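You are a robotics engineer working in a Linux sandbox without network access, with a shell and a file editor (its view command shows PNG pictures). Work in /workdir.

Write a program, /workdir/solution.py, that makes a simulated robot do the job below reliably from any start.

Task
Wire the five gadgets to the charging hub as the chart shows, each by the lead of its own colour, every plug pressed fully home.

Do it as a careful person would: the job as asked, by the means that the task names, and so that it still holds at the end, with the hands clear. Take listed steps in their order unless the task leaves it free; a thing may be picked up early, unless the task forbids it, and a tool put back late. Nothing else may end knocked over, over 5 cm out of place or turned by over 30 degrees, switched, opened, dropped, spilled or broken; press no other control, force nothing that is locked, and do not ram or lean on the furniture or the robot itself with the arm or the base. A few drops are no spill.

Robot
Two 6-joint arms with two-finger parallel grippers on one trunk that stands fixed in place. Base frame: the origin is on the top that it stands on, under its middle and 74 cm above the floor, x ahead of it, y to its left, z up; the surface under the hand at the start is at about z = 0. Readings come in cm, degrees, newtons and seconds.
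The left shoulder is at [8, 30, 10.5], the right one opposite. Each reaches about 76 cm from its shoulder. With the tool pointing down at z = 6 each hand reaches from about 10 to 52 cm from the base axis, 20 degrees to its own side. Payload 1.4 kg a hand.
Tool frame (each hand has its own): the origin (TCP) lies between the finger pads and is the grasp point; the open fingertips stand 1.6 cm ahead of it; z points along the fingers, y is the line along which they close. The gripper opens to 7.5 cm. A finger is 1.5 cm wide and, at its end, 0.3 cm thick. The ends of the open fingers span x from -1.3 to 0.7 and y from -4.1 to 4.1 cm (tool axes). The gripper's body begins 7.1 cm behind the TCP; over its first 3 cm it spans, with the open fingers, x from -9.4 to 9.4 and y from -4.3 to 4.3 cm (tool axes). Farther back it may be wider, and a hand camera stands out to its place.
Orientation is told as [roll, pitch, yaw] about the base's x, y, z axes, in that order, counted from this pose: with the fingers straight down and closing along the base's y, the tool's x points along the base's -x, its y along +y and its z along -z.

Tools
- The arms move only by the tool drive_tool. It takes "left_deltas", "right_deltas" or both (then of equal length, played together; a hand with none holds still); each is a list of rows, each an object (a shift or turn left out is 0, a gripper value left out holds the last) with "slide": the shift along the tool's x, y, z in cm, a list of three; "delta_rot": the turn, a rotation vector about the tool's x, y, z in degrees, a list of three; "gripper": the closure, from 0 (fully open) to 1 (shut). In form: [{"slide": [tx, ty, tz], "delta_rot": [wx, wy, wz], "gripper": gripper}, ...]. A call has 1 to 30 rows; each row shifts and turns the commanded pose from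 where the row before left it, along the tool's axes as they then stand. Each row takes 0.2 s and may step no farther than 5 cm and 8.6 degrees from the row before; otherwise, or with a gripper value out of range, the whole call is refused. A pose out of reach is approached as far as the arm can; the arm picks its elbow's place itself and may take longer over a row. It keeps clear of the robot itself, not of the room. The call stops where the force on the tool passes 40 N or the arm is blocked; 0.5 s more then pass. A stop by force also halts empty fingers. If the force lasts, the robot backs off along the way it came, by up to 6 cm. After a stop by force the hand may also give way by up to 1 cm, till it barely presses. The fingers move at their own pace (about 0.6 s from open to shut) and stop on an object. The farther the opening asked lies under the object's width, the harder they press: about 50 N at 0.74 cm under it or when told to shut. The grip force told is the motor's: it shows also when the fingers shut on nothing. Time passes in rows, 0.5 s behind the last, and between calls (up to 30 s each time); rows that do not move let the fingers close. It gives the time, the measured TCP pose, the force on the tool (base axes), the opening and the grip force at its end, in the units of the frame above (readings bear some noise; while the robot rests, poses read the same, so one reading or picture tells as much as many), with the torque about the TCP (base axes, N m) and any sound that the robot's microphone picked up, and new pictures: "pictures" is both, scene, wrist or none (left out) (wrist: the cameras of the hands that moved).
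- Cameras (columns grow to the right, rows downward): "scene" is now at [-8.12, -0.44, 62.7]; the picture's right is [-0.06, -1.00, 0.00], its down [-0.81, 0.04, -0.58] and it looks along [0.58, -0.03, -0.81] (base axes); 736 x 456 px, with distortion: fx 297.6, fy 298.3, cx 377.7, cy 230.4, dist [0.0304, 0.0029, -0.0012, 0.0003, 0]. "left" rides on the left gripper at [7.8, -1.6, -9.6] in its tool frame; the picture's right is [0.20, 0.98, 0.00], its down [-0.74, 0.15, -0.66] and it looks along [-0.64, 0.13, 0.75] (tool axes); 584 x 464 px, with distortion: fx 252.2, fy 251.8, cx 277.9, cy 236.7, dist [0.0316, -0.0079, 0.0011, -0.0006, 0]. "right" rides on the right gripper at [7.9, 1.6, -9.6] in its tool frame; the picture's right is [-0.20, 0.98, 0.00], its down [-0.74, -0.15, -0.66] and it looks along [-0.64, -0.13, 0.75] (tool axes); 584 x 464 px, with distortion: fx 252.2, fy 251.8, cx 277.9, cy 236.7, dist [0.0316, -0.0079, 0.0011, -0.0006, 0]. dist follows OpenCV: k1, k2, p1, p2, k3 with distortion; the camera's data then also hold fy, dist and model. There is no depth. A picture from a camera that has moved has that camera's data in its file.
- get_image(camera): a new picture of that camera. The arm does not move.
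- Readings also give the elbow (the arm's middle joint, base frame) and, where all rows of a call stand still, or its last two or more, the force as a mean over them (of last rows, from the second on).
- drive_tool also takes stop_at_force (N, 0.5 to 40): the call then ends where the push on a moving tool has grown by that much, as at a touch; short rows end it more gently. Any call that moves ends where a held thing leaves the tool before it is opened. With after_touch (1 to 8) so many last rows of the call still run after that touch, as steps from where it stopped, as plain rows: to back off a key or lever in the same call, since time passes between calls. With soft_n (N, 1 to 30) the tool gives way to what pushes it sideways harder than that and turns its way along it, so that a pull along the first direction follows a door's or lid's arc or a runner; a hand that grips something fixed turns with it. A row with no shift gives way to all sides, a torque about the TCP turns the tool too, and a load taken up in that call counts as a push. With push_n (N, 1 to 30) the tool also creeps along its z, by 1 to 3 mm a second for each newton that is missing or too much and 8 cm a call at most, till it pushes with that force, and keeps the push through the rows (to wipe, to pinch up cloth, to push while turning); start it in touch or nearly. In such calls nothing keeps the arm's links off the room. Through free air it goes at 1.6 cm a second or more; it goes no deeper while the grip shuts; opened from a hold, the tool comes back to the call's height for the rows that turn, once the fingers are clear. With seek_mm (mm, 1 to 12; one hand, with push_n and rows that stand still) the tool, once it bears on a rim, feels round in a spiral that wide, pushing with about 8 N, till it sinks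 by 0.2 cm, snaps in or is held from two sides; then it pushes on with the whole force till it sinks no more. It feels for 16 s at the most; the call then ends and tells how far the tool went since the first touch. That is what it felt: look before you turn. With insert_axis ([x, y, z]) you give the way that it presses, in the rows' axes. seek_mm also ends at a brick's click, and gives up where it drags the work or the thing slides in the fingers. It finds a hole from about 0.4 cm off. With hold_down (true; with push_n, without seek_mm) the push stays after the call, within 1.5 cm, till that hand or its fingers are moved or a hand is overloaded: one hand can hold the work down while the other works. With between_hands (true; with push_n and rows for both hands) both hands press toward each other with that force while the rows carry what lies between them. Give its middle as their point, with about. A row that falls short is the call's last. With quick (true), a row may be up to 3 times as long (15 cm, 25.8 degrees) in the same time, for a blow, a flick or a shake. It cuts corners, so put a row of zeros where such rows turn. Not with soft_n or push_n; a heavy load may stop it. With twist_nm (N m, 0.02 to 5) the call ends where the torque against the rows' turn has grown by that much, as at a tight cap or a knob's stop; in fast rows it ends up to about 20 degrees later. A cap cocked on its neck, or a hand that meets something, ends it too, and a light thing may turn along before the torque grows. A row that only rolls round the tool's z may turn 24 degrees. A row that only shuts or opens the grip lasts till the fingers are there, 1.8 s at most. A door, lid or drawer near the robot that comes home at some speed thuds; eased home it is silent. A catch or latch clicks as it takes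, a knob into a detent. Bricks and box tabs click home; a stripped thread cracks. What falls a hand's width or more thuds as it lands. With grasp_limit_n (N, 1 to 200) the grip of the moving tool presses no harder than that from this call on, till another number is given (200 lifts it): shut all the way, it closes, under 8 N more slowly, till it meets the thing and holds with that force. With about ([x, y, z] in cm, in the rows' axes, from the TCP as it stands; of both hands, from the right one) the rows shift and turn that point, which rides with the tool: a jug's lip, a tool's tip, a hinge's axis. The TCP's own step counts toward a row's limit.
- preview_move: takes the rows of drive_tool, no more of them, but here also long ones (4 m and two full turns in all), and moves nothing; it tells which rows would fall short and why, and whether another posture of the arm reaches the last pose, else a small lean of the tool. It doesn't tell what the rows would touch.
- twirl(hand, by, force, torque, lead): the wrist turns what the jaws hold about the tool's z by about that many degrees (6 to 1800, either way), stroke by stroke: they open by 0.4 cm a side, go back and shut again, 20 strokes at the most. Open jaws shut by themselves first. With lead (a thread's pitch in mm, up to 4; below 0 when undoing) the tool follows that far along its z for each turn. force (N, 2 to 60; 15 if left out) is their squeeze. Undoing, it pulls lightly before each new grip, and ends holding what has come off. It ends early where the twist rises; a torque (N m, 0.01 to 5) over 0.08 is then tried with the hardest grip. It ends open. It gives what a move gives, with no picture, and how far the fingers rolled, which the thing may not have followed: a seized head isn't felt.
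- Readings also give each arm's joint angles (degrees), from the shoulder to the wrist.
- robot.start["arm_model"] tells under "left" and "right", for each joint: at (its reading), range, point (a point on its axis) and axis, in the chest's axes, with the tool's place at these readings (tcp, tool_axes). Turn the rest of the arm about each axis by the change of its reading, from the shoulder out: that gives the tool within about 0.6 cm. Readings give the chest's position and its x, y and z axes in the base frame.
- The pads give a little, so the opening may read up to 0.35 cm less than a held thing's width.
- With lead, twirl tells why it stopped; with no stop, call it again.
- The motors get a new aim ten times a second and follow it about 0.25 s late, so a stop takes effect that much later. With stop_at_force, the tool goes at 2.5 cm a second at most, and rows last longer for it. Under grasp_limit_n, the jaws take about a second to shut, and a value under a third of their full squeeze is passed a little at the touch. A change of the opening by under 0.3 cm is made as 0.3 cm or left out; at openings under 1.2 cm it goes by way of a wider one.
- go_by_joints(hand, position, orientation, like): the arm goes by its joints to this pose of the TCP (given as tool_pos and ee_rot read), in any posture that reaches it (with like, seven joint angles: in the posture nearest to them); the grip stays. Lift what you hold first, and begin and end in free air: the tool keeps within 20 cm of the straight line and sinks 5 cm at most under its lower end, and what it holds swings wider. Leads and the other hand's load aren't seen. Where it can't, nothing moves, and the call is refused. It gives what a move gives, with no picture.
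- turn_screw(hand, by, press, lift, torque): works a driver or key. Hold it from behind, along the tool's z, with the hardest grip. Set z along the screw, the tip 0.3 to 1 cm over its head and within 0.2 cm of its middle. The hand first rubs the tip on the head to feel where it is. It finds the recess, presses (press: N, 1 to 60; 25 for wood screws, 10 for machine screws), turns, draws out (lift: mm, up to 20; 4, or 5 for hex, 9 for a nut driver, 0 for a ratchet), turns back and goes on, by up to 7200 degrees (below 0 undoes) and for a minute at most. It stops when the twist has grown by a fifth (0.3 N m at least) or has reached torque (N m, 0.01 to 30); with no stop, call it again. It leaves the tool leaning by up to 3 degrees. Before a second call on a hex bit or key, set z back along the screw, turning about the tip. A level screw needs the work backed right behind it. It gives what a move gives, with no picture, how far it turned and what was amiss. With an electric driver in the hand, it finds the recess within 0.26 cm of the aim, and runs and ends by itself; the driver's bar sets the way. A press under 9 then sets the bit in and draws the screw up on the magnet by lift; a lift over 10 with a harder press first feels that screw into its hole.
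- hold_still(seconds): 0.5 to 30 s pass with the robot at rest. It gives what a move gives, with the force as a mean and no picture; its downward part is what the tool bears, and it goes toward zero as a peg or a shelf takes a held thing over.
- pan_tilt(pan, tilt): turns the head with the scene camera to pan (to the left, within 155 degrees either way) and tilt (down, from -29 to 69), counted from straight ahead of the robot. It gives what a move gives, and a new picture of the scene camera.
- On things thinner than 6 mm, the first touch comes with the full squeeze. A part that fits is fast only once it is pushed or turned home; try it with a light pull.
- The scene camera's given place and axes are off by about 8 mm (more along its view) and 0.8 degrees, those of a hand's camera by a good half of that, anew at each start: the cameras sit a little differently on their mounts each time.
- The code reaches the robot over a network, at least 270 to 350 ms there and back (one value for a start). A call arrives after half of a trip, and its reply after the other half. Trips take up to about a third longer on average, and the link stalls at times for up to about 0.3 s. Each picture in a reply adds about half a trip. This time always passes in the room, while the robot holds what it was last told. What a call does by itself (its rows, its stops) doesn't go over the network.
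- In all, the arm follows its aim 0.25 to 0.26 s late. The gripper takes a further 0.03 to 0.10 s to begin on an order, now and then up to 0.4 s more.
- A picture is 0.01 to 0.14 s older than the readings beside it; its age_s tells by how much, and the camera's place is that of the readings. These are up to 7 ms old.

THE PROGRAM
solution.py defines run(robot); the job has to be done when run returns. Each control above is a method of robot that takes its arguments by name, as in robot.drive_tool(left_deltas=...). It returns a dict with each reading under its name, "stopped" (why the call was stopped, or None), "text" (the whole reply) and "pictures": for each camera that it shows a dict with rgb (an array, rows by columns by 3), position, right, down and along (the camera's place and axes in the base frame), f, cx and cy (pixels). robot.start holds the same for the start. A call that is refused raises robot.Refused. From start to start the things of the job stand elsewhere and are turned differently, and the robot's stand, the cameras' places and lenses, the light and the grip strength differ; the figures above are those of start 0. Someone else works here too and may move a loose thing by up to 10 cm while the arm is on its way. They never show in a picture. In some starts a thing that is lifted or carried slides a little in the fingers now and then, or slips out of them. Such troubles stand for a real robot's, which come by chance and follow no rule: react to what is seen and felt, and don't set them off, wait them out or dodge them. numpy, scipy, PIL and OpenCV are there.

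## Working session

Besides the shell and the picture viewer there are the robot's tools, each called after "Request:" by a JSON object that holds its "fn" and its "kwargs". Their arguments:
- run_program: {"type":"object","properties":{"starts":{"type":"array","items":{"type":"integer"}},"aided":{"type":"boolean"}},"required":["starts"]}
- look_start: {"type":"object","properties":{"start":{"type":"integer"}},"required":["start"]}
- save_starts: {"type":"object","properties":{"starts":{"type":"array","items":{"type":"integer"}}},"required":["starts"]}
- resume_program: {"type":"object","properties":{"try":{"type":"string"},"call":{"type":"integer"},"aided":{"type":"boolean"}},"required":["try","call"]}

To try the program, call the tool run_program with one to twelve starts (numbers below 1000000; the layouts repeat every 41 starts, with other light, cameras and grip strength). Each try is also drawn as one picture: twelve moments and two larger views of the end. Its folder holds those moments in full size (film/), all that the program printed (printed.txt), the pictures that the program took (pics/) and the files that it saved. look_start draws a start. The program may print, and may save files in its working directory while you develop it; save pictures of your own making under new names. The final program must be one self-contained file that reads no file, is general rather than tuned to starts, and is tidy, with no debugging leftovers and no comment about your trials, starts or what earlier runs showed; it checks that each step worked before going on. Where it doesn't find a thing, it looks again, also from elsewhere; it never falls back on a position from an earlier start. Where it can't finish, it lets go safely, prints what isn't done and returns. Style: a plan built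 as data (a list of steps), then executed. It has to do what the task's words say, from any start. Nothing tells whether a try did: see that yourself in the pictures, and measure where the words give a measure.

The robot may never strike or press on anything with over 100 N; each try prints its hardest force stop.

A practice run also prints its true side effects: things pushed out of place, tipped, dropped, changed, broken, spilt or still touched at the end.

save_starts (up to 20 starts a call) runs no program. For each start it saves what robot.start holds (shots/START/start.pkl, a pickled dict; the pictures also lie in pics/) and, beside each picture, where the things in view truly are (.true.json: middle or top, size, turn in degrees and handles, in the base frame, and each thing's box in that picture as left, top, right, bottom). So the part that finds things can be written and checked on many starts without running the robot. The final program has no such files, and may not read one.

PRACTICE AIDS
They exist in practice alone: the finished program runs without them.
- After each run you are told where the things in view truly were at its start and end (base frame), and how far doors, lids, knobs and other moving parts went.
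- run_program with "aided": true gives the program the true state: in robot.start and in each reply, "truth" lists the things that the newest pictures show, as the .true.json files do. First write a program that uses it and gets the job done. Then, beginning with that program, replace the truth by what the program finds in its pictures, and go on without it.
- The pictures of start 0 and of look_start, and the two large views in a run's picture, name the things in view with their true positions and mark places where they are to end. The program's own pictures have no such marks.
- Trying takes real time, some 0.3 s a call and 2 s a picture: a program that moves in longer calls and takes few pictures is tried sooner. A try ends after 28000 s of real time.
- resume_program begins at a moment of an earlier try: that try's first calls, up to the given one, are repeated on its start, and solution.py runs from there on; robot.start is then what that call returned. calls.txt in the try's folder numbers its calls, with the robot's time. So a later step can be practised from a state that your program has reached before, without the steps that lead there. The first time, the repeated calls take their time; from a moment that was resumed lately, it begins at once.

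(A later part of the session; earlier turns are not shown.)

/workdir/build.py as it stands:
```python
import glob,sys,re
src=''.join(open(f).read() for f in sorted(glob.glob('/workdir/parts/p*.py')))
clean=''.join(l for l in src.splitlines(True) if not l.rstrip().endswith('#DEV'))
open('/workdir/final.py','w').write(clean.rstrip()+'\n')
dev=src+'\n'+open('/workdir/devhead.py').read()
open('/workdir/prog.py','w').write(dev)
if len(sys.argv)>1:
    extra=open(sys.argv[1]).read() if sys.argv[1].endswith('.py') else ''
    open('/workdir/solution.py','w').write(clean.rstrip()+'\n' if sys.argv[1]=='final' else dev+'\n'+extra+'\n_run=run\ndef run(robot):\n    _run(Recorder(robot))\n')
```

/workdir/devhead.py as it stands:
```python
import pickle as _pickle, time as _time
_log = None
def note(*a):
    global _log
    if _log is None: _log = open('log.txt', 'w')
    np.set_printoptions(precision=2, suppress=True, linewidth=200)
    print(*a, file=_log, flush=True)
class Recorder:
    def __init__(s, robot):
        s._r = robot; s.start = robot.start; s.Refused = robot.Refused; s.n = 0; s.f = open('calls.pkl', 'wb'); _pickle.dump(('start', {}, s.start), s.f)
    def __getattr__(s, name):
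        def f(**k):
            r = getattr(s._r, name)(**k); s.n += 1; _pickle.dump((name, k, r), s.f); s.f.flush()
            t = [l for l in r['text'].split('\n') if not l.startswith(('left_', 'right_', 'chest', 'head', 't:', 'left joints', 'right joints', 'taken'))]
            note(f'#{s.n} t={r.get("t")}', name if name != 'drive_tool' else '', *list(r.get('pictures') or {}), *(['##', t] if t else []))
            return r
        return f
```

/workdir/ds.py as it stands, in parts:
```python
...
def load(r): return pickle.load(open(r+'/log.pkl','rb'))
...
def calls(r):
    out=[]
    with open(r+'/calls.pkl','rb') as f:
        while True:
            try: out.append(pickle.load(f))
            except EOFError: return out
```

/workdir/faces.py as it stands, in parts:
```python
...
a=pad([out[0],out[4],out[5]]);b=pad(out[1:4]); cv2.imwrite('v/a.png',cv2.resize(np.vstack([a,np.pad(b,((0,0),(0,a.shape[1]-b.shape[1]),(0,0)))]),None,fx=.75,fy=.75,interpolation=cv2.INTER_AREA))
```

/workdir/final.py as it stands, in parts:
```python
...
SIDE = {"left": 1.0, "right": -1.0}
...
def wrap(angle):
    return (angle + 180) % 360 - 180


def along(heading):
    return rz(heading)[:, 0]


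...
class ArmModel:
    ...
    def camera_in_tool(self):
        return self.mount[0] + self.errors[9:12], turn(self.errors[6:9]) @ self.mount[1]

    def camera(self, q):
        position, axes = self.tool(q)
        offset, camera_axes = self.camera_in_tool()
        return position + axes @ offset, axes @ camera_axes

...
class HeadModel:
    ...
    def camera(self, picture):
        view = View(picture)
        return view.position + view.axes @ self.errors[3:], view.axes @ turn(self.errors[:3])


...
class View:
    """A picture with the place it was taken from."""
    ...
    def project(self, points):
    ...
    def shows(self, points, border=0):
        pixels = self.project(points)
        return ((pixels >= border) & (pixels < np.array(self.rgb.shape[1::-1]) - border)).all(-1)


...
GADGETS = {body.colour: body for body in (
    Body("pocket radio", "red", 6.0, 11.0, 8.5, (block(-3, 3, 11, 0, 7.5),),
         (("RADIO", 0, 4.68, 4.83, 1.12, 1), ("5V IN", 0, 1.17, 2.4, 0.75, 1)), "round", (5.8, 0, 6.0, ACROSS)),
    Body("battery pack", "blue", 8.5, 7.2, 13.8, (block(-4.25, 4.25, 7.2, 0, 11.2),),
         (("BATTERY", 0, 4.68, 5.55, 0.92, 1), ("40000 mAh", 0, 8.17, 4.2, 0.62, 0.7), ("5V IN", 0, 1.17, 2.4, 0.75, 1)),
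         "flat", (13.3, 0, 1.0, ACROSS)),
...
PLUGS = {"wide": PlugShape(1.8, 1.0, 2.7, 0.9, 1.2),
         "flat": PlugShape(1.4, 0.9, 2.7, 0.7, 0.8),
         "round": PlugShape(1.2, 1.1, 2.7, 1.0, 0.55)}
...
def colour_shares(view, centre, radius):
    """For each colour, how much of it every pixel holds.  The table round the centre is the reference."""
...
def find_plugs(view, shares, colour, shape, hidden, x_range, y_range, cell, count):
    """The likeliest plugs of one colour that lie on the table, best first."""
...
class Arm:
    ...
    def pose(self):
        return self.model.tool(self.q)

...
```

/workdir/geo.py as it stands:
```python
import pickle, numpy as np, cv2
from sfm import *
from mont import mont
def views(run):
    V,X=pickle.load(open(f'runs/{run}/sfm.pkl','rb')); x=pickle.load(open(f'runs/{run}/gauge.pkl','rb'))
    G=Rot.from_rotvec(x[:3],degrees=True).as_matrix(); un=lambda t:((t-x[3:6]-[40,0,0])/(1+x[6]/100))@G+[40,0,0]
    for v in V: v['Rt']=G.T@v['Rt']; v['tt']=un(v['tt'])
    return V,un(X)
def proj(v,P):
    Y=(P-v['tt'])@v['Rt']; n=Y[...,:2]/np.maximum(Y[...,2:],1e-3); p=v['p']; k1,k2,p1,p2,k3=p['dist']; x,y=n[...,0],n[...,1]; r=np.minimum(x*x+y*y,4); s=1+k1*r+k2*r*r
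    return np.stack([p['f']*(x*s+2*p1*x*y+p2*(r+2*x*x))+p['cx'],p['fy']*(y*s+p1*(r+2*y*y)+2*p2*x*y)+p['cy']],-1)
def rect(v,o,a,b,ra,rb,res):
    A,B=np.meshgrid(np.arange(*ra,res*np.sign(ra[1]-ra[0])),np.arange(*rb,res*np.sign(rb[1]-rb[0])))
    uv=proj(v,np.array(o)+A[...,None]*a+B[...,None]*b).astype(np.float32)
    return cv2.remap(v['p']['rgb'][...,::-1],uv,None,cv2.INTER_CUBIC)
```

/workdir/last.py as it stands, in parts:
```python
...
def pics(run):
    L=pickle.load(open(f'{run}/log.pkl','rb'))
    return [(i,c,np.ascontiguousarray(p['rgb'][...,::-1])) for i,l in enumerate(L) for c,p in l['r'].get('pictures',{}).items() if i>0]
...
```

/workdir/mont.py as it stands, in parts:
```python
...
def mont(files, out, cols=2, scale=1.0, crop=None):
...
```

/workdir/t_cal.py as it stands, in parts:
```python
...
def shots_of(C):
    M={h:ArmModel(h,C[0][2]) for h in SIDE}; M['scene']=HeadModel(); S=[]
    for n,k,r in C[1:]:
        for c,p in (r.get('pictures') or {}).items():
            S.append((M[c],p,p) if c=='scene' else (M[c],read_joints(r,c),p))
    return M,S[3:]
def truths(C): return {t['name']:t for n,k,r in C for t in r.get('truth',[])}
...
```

View /workdir/start0/pics/000_scene.png

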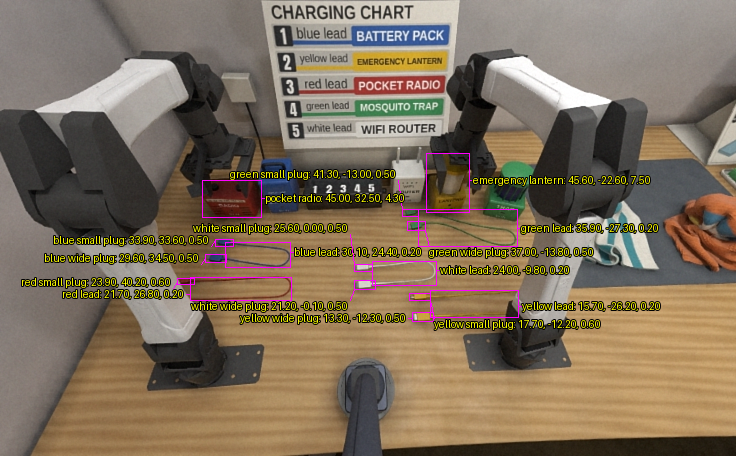

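```bash
cd /workdir && cat t_cal.py ds.py fake.py mont.py last.py; ls runs v | head -120; cat start0/pics/000_scene.true.json 2>/dev/null | head -50; ls start0/pics
```

```text
import sys,time; from prog import *; from ds import *
np.set_printoptions(precision=2,suppress=True,linewidth=200)
def shots_of(C):
    M={h:ArmModel(h,C[0][2]) for h in SIDE}; M['scene']=HeadModel(); S=[]
    for n,k,r in C[1:]:
        for c,p in (r.get('pictures') or {}).items():
            S.append((M[c],p,p) if c=='scene' else (M[c],read_joints(r,c),p))
    return M,S[3:]
def truths(C): return {t['name']:t for n,k,r in C for t in r.get('truth',[])}
if __name__=='__main__':
  for run_ in sys.argv[1:]:
    C=calls(run_); M,S=shots_of(C); t=time.process_time(); n=calibrate(S); play,n,P,tab,good=calibrate.debug
    print(run_,'t %.1f'%(time.process_time()-t),n,'table',tab.sum(),np.percentile(P[tab,2],[10,50,90]),'play',play[4:].std(0))
    for h,m in M.items(): print('  ',h,m.errors)
    pickle.dump({h:m.errors for h,m in M.items()},open(run_+'/cal.pkl','wb'))
import pickle,glob,numpy as np
def logs(pat='runs/01[0-3]_start*'):
    return {int(r.split('start')[1]):r for r in sorted(glob.glob(pat))}
def load(r): return pickle.load(open(r+'/log.pkl','rb'))
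def alltruth(L):
    T={}
    for l in L:
        for t in l['r'].get('truth',[]): T[t['name']]=t
    return T
def scenes(L): return [l['r']['pictures']['scene'] for l in L[1:] if 'scene' in l['r'].get('pictures',{})]
def calls(r):
    out=[]
    with open(r+'/calls.pkl','rb') as f:
        while True:
            try: out.append(pickle.load(f))
            except EOFError: return out
"dry run: perfect kinematic robot, head pictures from a logged start"
import sys,pickle,numpy as np,prog,time
from prog import *
from ds import *
class Fake:
    class Refused(Exception): pass
    def __init__(s,L):
        s.start=L[0]['r']; s.S=scenes(L); s.r=dict(s.start); s.pose={h:read_pose(s.r,h) for h in SIDE}; s.q={h:read_joints(s.r,h) for h in SIDE}; s.t=0
    def pan_tilt(s,pan,tilt): s.t+=1; return dict(s.r,text='',stopped=None,pictures={'scene':s.S[0] if tilt<40 else s.S[-1]},t=s.t)
    def drive_tool(s,pictures='none',**k):
        for h in SIDE:
            for row in k.get(h+'_deltas',[]):
                p,R=s.pose[h]; sl=np.array(row.get('slide',[0,0,0.])); dr=row.get('delta_rot',[0,0,0.]); assert np.linalg.norm(sl)<5 and np.linalg.norm(dr)<8.6,row
                s.pose[h]=p,R=p+R@sl,R@turn(dr); s.t+=.2
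                s.q[h]=least_squares(lambda q:np.r_[forward(h,q)[0]-p,turn_vector(forward(h,q)[1].T@R),(q-s.q[h])*.003],s.q[h],max_nfev=8).x
                if 'gripper' in row: s.r[h+'_width']=7.5*(1-row['gripper'])
            q=s.q[h]; g=SIDE[h]; s.r[h+'_joint angles']=[-g*q[0],q[1],0,q[2],q[3],90-g*q[4],-g*q[5]]
        s.t+=.9
        return dict(s.r,text='',stopped=None,pictures={h:s.start['pictures'][h] for h in SIDE} if pictures!='none' else {},t=round(s.t,1))
if __name__=='__main__':
    for st in map(int,sys.argv[1:]):
        t=time.process_time(); f=Fake(load(logs()[st])); run(Recorder(f)); print(st,f.t,time.process_time()-t,f.q)
import sys, cv2, numpy as np
def mont(files, out, cols=2, scale=1.0, crop=None):
    ims=[]
    for f in files:
        im=cv2.imread(f) if isinstance(f,str) else f
        if crop: im=im[crop[1]:crop[3],crop[0]:crop[2]]
        if scale!=1: im=cv2.resize(im,None,fx=scale,fy=scale,interpolation=cv2.INTER_CUBIC if scale>1 else cv2.INTER_AREA)
        ims.append(im)
    h=max(i.shape[0] for i in ims); w=max(i.shape[1] for i in ims)
    rows=(len(ims)+cols-1)//cols
    M=np.zeros((rows*h,cols*w,3),np.uint8)
    for k,i in enumerate(ims):
        M[k//cols*h:k//cols*h+i.shape[0],k%cols*w:k%cols*w+i.shape[1]]=i
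    cv2.imwrite(out,M)
import sys,glob,pickle
from mont import *
def pics(run):
    L=pickle.load(open(f'{run}/log.pkl','rb'))
    return [(i,c,np.ascontiguousarray(p['rgb'][...,::-1])) for i,l in enumerate(L) for c,p in l['r'].get('pictures',{}).items() if i>0]
def zoom(c,im):
    if c=='scene': return cv2.resize(im[120:320,200:500],(540,360),interpolation=cv2.INTER_CUBIC)
    return cv2.resize(im[110:290,145:415][::-1,::-1],(540,360),interpolation=cv2.INTER_CUBIC)
if __name__=='__main__':
    run=sorted(glob.glob('runs/*'))[-1]; I=pics(run); print([(i,c) for i,c,_ in I])
    mont([zoom(c,im) for i,c,im in I][-9:],'v/a.png',3)
runs:
004_start0
005_start0
005_start21
005_start3
006_start0
006_start21
006_start6
007_start0
008_start0
009_start0
010_start41
010_start42
010_start43
010_start44
010_start45
010_start46
010_start47
010_start48
010_start49
010_start50
010_start51
010_start52
011_start53
011_start54
011_start55
011_start56
011_start59
011_start60
011_start63
011_start66

v:
a.png
b.png
000_left.json
000_left.png
000_right.json
000_right.png
000_scene.json
000_scene.png
```

```bash
cd /workdir && cat > t_val.py <<'EOF'
import sys; from t_cal import *
for run_ in sys.argv[1:]:
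    C=calls(run_); M,S=shots_of(C); E=pickle.load(open(run_+'/cal.pkl','rb'))
    for h in M: M[h].errors=E[h]
    T=truths(C); print(run_, {h:np.round(m.errors,1).tolist() for h,m in M.items()})
    res={}
    for m,at,p in S:
        v=View(p,m.camera(at)); nm=getattr(m,'hand','scene')
        for c in ('red','blue','green','yellow'):
            for k in ('wide','small'):
                t=T.get(f'{c} {k} plug')
                if t is None: continue
                shape=PLUGS['wide' if k=='wide' else GADGETS[c].socket]
                mid=np.array(t.get('middle',t.get('position',t.get('centre')))) 
                if not v.shows(mid,30) or np.linalg.norm(mid-v.position)>(45 if nm!='scene' else 100): continue
                try: sh=colour_shares(v,mid,15)
                except Trouble: continue
                f=find_plugs(v,sh,c,shape,np.zeros(v.rgb.shape[:2],bool),(mid[0]-2.5,mid[0]+2.5),(mid[1]-2.5,mid[1]+2.5),0.1,1)
                if f and f[0].quality>0.6:
                    hd=t['turn'][2]+90 if isinstance(t['turn'],list) else t['turn']+90
                    front=mid[:2]+along(hd)[:2]*((shape.length+shape.tip)/2-shape.tip)
                    res.setdefault(nm,[]).append([*(f[0].pose[:2]-front),wrap(f[0].pose[2]-hd)])
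    for nm,r in res.items():
        r=np.array(r); print('  ',nm,len(r),'median',np.median(r,0),'mad',1.48*np.median(abs(r-np.median(r,0)),0))
EOF
python3 build.py; python3 - <<'EOF'
import sys; sys.path.insert(0,'/workdir')
from ds import *
C=calls('/workdir/runs/011_start54'); print(C[0][2]['truth'][:3])
EOF
```

```text
[{'name': 'red lead', 'centre': [12.6, 56.6, 0.2], 'corners': [[9.3, 67.7, 0.5], [11.8, 46.9, 0.2], [15.2, 47.3, 0.2], [13.7, 68.1, 0.6]], 'top_z': 0.6}, {'name': 'red wide plug', 'centre': [9.1, 69.7, 0.5], 'size': [1.8, 1.0, 4.5], 'yaw': 6.0, 'tilt': 90, 'foot_top_z': [0.0, 1.0]}, {'name': 'red small plug', 'centre': [13.5, 70.2, 0.6], 'size': [1.2, 1.1, 4.6], 'yaw': 5.0, 'tilt': 90, 'foot_top_z': [0.0, 1.1]}]
```

```bash
cd /workdir && sed -i "s/mid=np.array(t.get('middle',t.get('position',t.get('centre')))) /mid=np.array(t['centre'])/; s/hd=t\['turn'\].*/hd=t['yaw']+90/; s/((shape.length+shape.tip)\/2-shape.tip)/(t['size'][2]\/2-shape.tip)/" t_val.py && time python3 t_val.py runs/011_start{54,55,56,59,60}; python3 - <<'EOF'
import sys; sys.path.insert(0,'/workdir')
from ds import *
C=calls('/workdir/runs/011_start54'); T={t['name']:t for n,k,r in C for t in r.get('truth',[])}
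for t in T.values(): print({k:v for k,v in t.items() if k!='corners'})
EOF
```

```text
runs/011_start54 {'left': [-0.6, 0.5, 0.0, 0.3, -2.5, 0.2, 0.2, -0.1, 0.0, 0.3, -0.1, -0.9, 0.2, -0.3, -0.2, -0.2, -0.8], 'right': [0.4, 0.4, -0.2, -1.8, 1.2, 1.1, -0.2, 0.2, -0.1, -0.1, 0.4, -0.3, -0.8, -0.2, -0.1, -0.0, -0.4], 'scene': [-0.1, 0.2, -0.1, -0.4, 0.8, 1.2]}
   scene 7 median [ 0.03 -0.19  1.04] mad [0.08 0.04 1.91]
   left 10 median [ 0.2  -0.02 -0.89] mad [0.13 0.08 2.62]
   right 8 median [ 0.2  -0.14 -0.62] mad [0.03 0.19 1.16]
runs/011_start55 {'left': [-0.1, -0.0, -0.1, -0.8, -0.7, -0.4, 0.2, 0.1, -0.0, -0.3, 0.1, -0.3, -0.4, -0.2, -0.1, 0.4, -0.2], 'right': [-0.0, 0.3, -0.3, 0.9, 0.4, 2.4, -0.0, -0.2, -0.0, -0.2, 0.1, -0.5, 0.2, -0.1, -0.3, -0.1, -0.4], 'scene': [0.3, -0.5, 0.1, -0.6, -0.5, 2.5]}
   scene 17 median [ 0.14 -0.08 -0.52] mad [0.07 0.17 1.54]
   left 4 median [ 0.06 -0.2   0.13] mad [0.04 0.42 0.91]
   right 15 median [ 0.12 -0.16 -0.45] mad [0.14 0.09 1.39]
runs/011_start56 {'left': [0.7, 0.2, -0.2, -2.1, 2.2, 5.0, -0.1, 0.0, 0.1, -0.8, 0.2, 0.2, -0.8, -0.1, -0.1, 0.3, -0.4], 'right': [0.3, 0.7, -0.3, -2.1, 1.4, -2.4, 0.2, -0.3, -0.1, -0.4, 0.1, 0.3, -0.7, 0.4, -0.1, 0.1, -0.6], 'scene': [0.1, -0.2, -0.5, 0.4, 0.7, 2.5]}
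   scene 23 median [ 0.2  -0.   -0.91] mad [0.09 0.1  1.64]
   left 16 median [ 0.27 -0.11  0.01] mad [0.05 0.09 1.16]
   right 20 median [0.24 0.05 0.14] mad [0.09 0.14 1.76]
runs/011_start59 {'left': [0.4, -0.1, -0.3, 2.0, 0.4, -2.8, -0.2, 0.0, -0.1, 0.4, -0.0, -0.7, 0.5, 0.2, -0.7, 0.3, -0.6], 'right': [-0.2, 0.5, -0.1, -1.9, -1.6, 1.6, -0.2, -0.3, -0.0, -0.3, 0.2, -0.0, -0.7, -0.3, -0.5, 0.0, -1.1], 'scene': [-0.5, 0.4, -0.9, -0.4, -0.1, -0.7]}
   scene 20 median [ 0.07 -0.05 -2.15] mad [0.07 0.1  1.21]
   left 20 median [-0.01 -0.06  0.65] mad [0.13 0.1  2.33]
   right 22 median [ 0.09 -0.1  -1.11] mad [0.17 0.11 2.02]
runs/011_start60 {'left': [0.8, -0.1, 0.3, -0.7, 2.7, -2.4, -0.1, 0.1, -0.2, -0.5, 0.5, -0.3, -0.2, 0.6, -0.0, 0.4, -0.2], 'right': [-1.0, -0.0, 0.2, 3.5, -2.9, 3.6, 0.1, -0.1, 0.1, -0.7, -0.2, -0.5, 1.5, -0.4, -0.5, -0.4, -0.4], 'scene': [0.6, 0.8, 0.5, 0.8, 0.1, 1.0]}
   scene 22 median [ 0.08  0.01 -1.28] mad [0.11 0.16 1.24]
   left 13 median [ 0.12 -0.13 -0.04] mad [0.07 0.27 1.38]
   right 20 median [ 0.11  0.01 -1.25] mad [0.16 0.07 2.35]
{'name': 'red lead', 'centre': [12.6, 56.6, 0.2], 'top_z': 0.6}
{'name': 'red wide plug', 'centre': [9.1, 69.7, 0.5], 'size': [1.8, 1.0, 4.5], 'yaw': 6.0, 'tilt': 90, 'foot_top_z': [0.0, 1.0]}
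{'name': 'red small plug', 'centre': [13.5, 70.2, 0.6], 'size': [1.2, 1.1, 4.6], 'yaw': 5.0, 'tilt': 90, 'foot_top_z': [0.0, 1.1]}
{'name': 'blue lead', 'centre': [34.4, 66.8, 0.2], 'top_z': 0.5}
{'name': 'blue wide plug', 'centre': [30.6, 76.2, 0.5], 'size': [1.8, 1.0, 4.5], 'yaw': 9.0, 'tilt': 90, 'foot_top_z': [0.0, 1.0]}
{'name': 'blue small plug', 'centre': [35.0, 76.8, 0.5], 'size': [1.4, 0.9, 4.2], 'yaw': 9.0, 'tilt': 90, 'foot_top_z': [0.0, 0.9]}
{'name': 'white lead', 'centre': [27.9, 40.5, 0.2], 'top_z': 0.5}
{'name': 'white wide plug', 'centre': [21.6, 48.3, 0.5], 'size': [1.8, 1.0, 4.5], 'yaw': 26.0, 'tilt': 90, 'foot_top_z': [0.0, 1.0]}
{'name': 'white small plug', 'centre': [25.6, 50.2, 0.5], 'size': [1.4, 0.9, 4.2], 'yaw': 26.0, 'tilt': 90, 'foot_top_z': [0.0, 0.9]}
{'name': 'yellow lead', 'centre': [22.1, 6.9, 0.2], 'top_z': 0.6}
{'name': 'yellow wide plug', 'centre': [22.9, 20.9, 0.5], 'size': [1.8, 1.0, 4.5], 'yaw': -12.0, 'tilt': 90, 'foot_top_z': [0.0, 1.0]}
{'name': 'yellow small plug', 'centre': [27.2, 20.0, 0.6], 'size': [1.2, 1.1, 4.6], 'yaw': -12.0, 'tilt': 90, 'foot_top_z': [0.0, 1.1]}
{'name': 'green lead', 'centre': [32.8, 13.4, 0.2], 'top_z': 0.5}
{'name': 'green wide plug', 'centre': [31.6, 28.1, 0.5], 'size': [1.8, 1.0, 4.5], 'yaw': 2.0, 'tilt': 90, 'foot_top_z': [0.0, 1.0]}
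{'name': 'green small plug', 'centre': [36.0, 28.2, 0.5], 'size': [1.4, 0.9, 4.2], 'yaw': 2.0, 'tilt': 90, 'foot_top_z': [0.0, 0.9]}
{'name': 'wifi router', 'centre': [38.1, 38.3, 7.3], 'size': [8.0, 6.5, 14.5], 'yaw': -57.0, 'tilt': 0, 'foot_top_z': [0.0, 14.5]}
{'name': 'towel', 'centre': [36.1, -19.3, 1.3], 'top_z': 5.0, 'own_corners': [[26.4, -7.3, 0.9], [22.1, -27.6, 0.9], [48.7, -30.3, 0.5], [46.6, -7.3, 0.4]], 'lies_open': 0.46}
{'name': 'emergency lantern', 'centre': [40.2, 17.8, 7.5], 'size': [8.2, 8.2, 15.0], 'yaw': -95.0, 'tilt': 0, 'foot_top_z': [0.0, 15.0]}
{'name': 'mosquito trap', 'centre': [41.1, 3.8, 6.8], 'size': [8.8, 8.8, 13.5], 'yaw': -112.0, 'tilt': 0, 'foot_top_z': [0.0, 13.5]}
real	0m48.497s
user	0m47.952s
sys	0m0.576s
```

```bash
cd /workdir && python3 - <<'EOF'
from last import *
for r in ('007','008','009'):
    I=pics(f'runs/{r}_start0'); print(r,[(i,c) for i,c,_ in I])
I=[x for r in ('007','008') for x in pics(f'runs/{r}_start0') if x[1]!='scene']
mont([im[::-1,::-1] for i,c,im in I][-8:][::2],'v/a.png',2)
import pickle
F=pickle.load(open('F0.pkl','rb')); print(type(F), {k:getattr(v,'shape',type(v)) for k,v in F.items()} if isinstance(F,dict) else len(F))
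EOF
```

```text
007 [(7, 'left'), (15, 'left'), (16, 'left'), (17, 'left'), (18, 'scene'), (18, 'left'), (23, 'left')]
008 [(4, 'left'), (8, 'left'), (13, 'left'), (17, 'left'), (22, 'left'), (26, 'left'), (31, 'left'), (35, 'left'), (40, 'left'), (44, 'left')]Traceback (most recent call last):
  File "<stdin>", line 3, in <module>
  File "/workdir/last.py", line 4, in pics
    L=pickle.load(open(f'{run}/log.pkl','rb'))
                  ~~~~^^^^^^^^^^^^^^^^^^^^^^^
FileNotFoundError: [Errno 2] No such file or directory: 'runs/009_start0/log.pkl'
```

View /workdir/v/a.png

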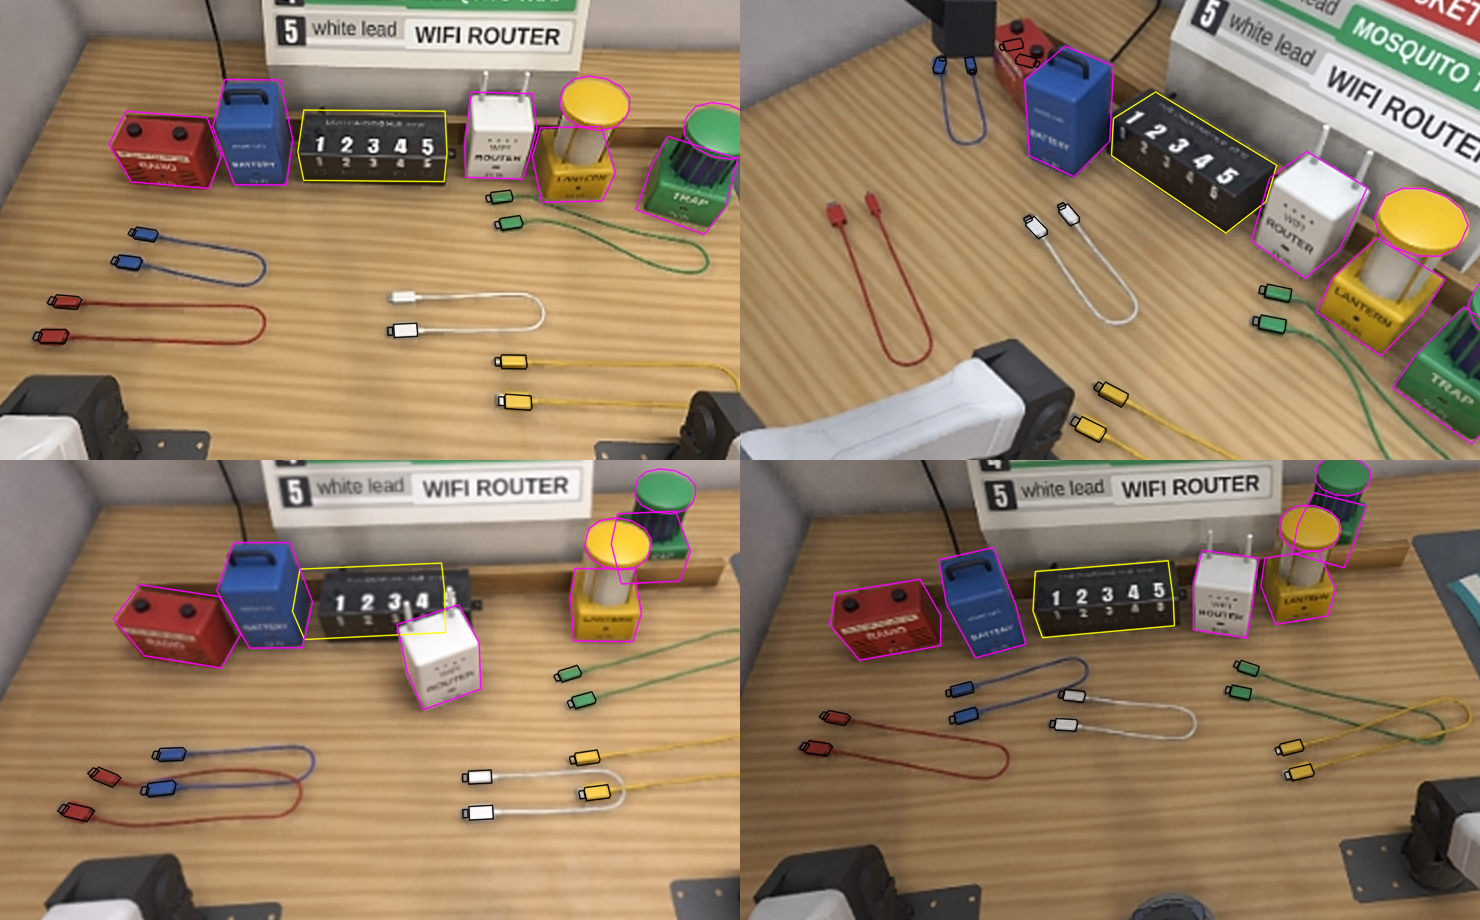

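```bash
cd /workdir && python3 - <<'EOF'
from last import *
I=[x for r in ('007','008') for x in pics(f'runs/{r}_start0') if x[1]!='scene']
mont([I[k][2][::-1,::-1] for k in (0,1,4,8)],'v/a.png',2)
import pickle
F=pickle.load(open('F0.pkl','rb')); print(type(F), {k:getattr(v,'shape',type(v)) for k,v in F.items()} if isinstance(F,dict) else len(F))
EOF
cat faces.py | head -40
```

```text
<class 'dict'> {'hub': <class 'tuple'>, 'battery': <class 'tuple'>, 'radio': <class 'tuple'>, 'router': <class 'tuple'>, 'lantern': <class 'tuple'>, 'trap': <class 'tuple'>}
from geo import *
V,X=views('006_start0'); G=ry(-0.9)
for v in V: v['Rt']=G@v['Rt']; v['tt']=G@(v['tt']-[40,0,-.92])+[38.62,0.08,0]
pickle.dump(V,open('V0.pkl','wb'))
D={v['i']:v for v in V if v['i']>0}
for c in('left','right'):
    S=np.array([v['p']['rgb'].max(2) for v in V if v['c']==c]); m=cv2.dilate((np.percentile(S,80,axis=0)<90).astype(np.uint8),np.ones((7,7)))
    for v in V:
        if v['c']==c: v['m']=dict(v,p=dict(v['p'],rgb=np.dstack([255-255*m]*3)))
G={'hub':([43.5,4.5],0,0,[12,11,13,28,27,29,16,32],10.5,6),'battery':([47,20.5],3,4.25,[10,11,8,17,20,16],4.5,11.5),'radio':([45,32.5],-4,3,[8,9,10,20,17],6,8),'router':([48.1,-12.2],0,3.25,[14,13,27,26,15,33],4.5,10.5),'lantern':([45.6,-22.6],5,4,[26,24,25,33,36,27],4.5,6.5),'trap':([43.5,-37.6],-19,4.2,[25,24,36,33],5,6.5)}
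out=[];F={}
Z=np.array([0,0,1.])
for n,(c,yaw,hd,ids,hw,ht) in G.items():
    best=[]
    for dd in np.arange(-.8,.81,.04):
        R=rz(yaw); o=np.r_[c,0]-R[:,0]*(hd+dd); A=(o,R[:,1],Z,(hw-2,2-hw),(5.3,.6),.05)
        I=[rect(D[i],*A).astype(np.float32).mean(2) for i in ids]; M=np.array([(rect(D[i]['m'],*A)[...,0]>250).ravel() for i in ids])*1.
        I=np.array([np.clip(a-cv2.medianBlur(a.astype(np.uint8),21),-30,30).ravel() for a in I])*M
        N=(I@I.T)/np.sqrt((I*I)@M.T*(M@(I*I).T)+1); best.append((N.mean(),dd))
    s,dd=max(best); R=rz(yaw); o=np.r_[c,0]-R[:,0]*(hd+dd); print(n,round(s,2),'half depth',round(hd+dd,2),o)
    A=(o,R[:,1],Z,(hw,-hw),(ht,-.5),.025)
    I=np.array([rect(D[i],*A).astype(np.float32) for i in ids[:3]]); M=np.array([rect(D[i]['m'],*A)>250 for i in ids[:3]])*np.array([1,1e-3,1e-6])[:,None,None,None]+1e-12
    im=((I*M).sum(0)/M.sum(0)).astype(np.uint8); F[n]=(im.copy(),hw,ht)
    g=cv2.GaussianBlur(im.astype(np.float32).mean(2),(0,0),1); bg=cv2.medianBlur(g.astype(np.uint8),71); d=g-bg
    for sg in(1,-1):
        m=(sg*d>(22 if n!='router' else 25)).astype(np.uint8); k,lab,st,_=cv2.connectedComponentsWithStats(cv2.morphologyEx(m,cv2.MORPH_CLOSE,np.ones((1,15))))
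        for x,y,w,h,a in st[1:]:
            if a>60 and 6<h<90 and x>8 and x+w<im.shape[1]-8 and y>2 and y+h<im.shape[0]-25: print('    ',sg,'y %.2f z %.2f w %.2f h %.2f'%(hw-(x+w/2-.5)/40,ht-(y+h/2-.5)/40,w/40,h/40))
    out.append(np.clip(255*(im/255.)**.7,0,255).astype(np.uint8))
pickle.dump(F,open('F0.pkl','wb'))
pad=lambda l:np.hstack([np.pad(i,((max(j.shape[0] for j in l)-i.shape[0],0),(0,0),(0,0))) for i in l])
a=pad([out[0],out[4],out[5]]);b=pad(out[1:4]); cv2.imwrite('v/a.png',cv2.resize(np.vstack([a,np.pad(b,((0,0),(0,a.shape[1]-b.shape[1]),(0,0)))]),None,fx=.75,fy=.75,interpolation=cv2.INTER_AREA))
```

View /workdir/v/a.png

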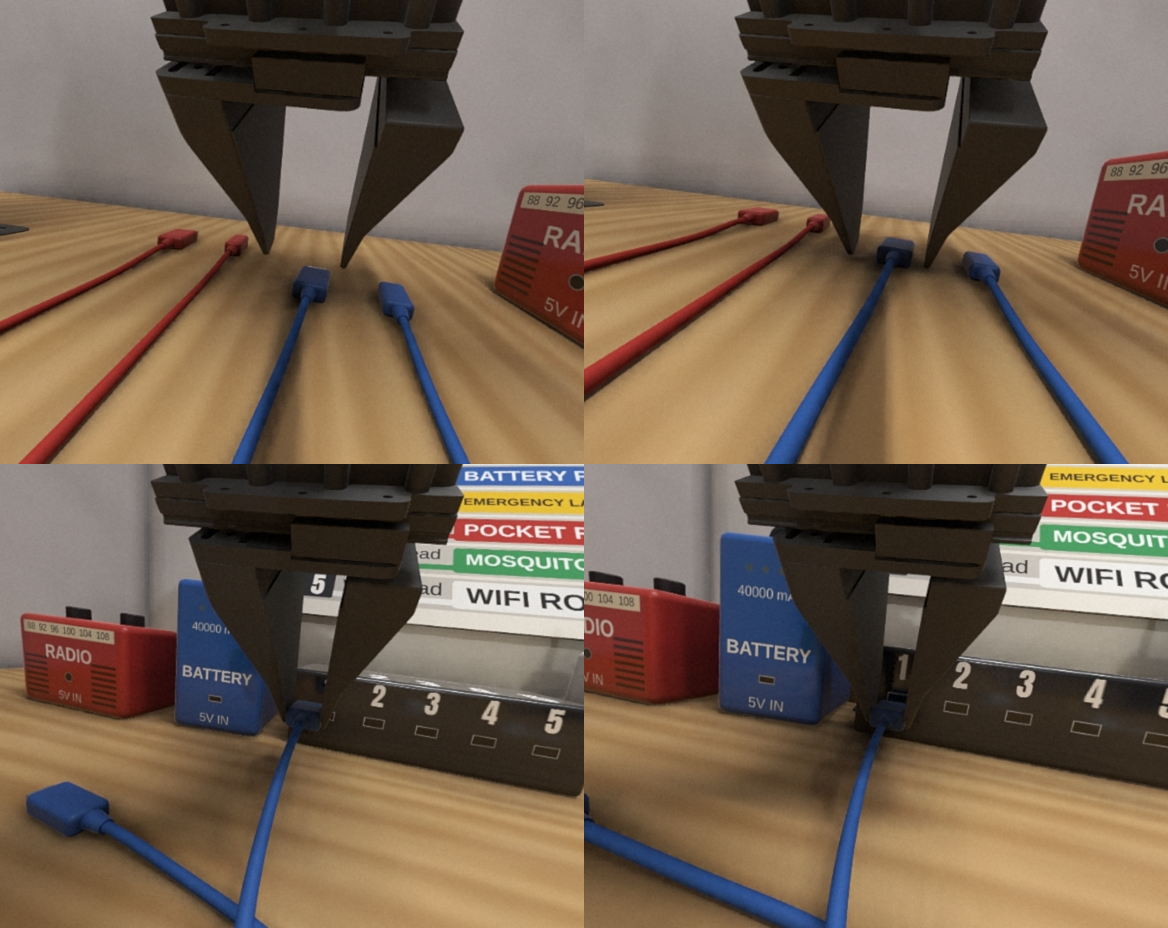

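```bash
cd /workdir && cat > t_tip.py <<'EOF'
import sys; from t_cal import *; from mont import mont
out=[]
for run_ in sys.argv[1:]:
    C=calls(run_); M,S=shots_of(C); E=pickle.load(open(run_+'/cal.pkl','rb'))
    for h in SIDE:
        m=M[h]; P=[p for mm,at,p in S if mm is m]
        im=np.percentile(np.array([p['rgb'] for p in P]),70,axis=0).astype(np.uint8)
        big=cv2.resize(im,None,fx=5,fy=5,interpolation=cv2.INTER_CUBIC); crops=[]
        for s in (1,-1):
            for e,col in ((E[h]*0,(255,0,0)),(E[h],(0,255,0))):
                m.errors=e; v=View(P[0],m.camera_in_tool())
                px=v.project(np.array([[0.55,3.85*s,1.6],[0.55,3.75*s,1.6],[0.7,3.75*s,1.6],[-1.3,3.75*s,1.6]]))
                for k,p in enumerate(px[:1]): cv2.circle(big,tuple(np.round(p*5+2).astype(int)),4,col,-1)
            c=np.round(px[0]*5+2).astype(int); crops.append(big[c[1]-70:c[1]+70,c[0]-70:c[0]+70][::-1,::-1,::-1])
        out+=crops
mont(out,'v/a.png',8)
EOF
python3 t_tip.py runs/011_start{54,55,56,59,60}
```

```text
(no output)
```

View /workdir/v/a.png

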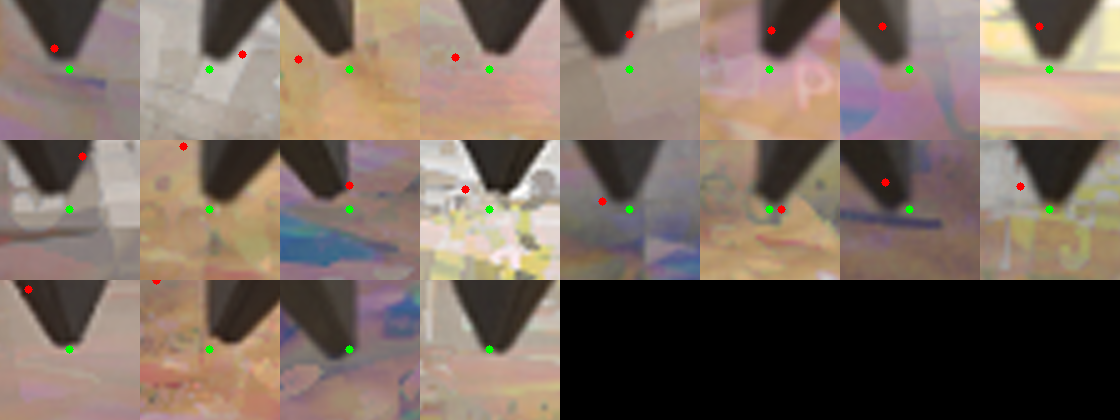

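```bash
cd /workdir
python3 - <<'EOF'
import pickle,cv2,numpy as np
F=pickle.load(open('/workdir/F0.pkl','rb'))
out=[np.clip(255*(F[k][0]/255.)**.7,0,255).astype(np.uint8)[...,::-1] for k in F]
pad=lambda l:np.hstack([np.pad(i,((max(j.shape[0] for j in l)-i.shape[0],0),(0,0),(0,0))) for i in l])
a=pad([out[0],out[4],out[5]]);b=pad(out[1:4]); cv2.imwrite('/workdir/v/a.png',cv2.resize(np.vstack([a,np.pad(b,((0,0),(0,a.shape[1]-b.shape[1]),(0,0)))])[...,::-1],None,fx=.7,fy=.7,interpolation=cv2.INTER_AREA))
EOF
```

```text
(no output)
```

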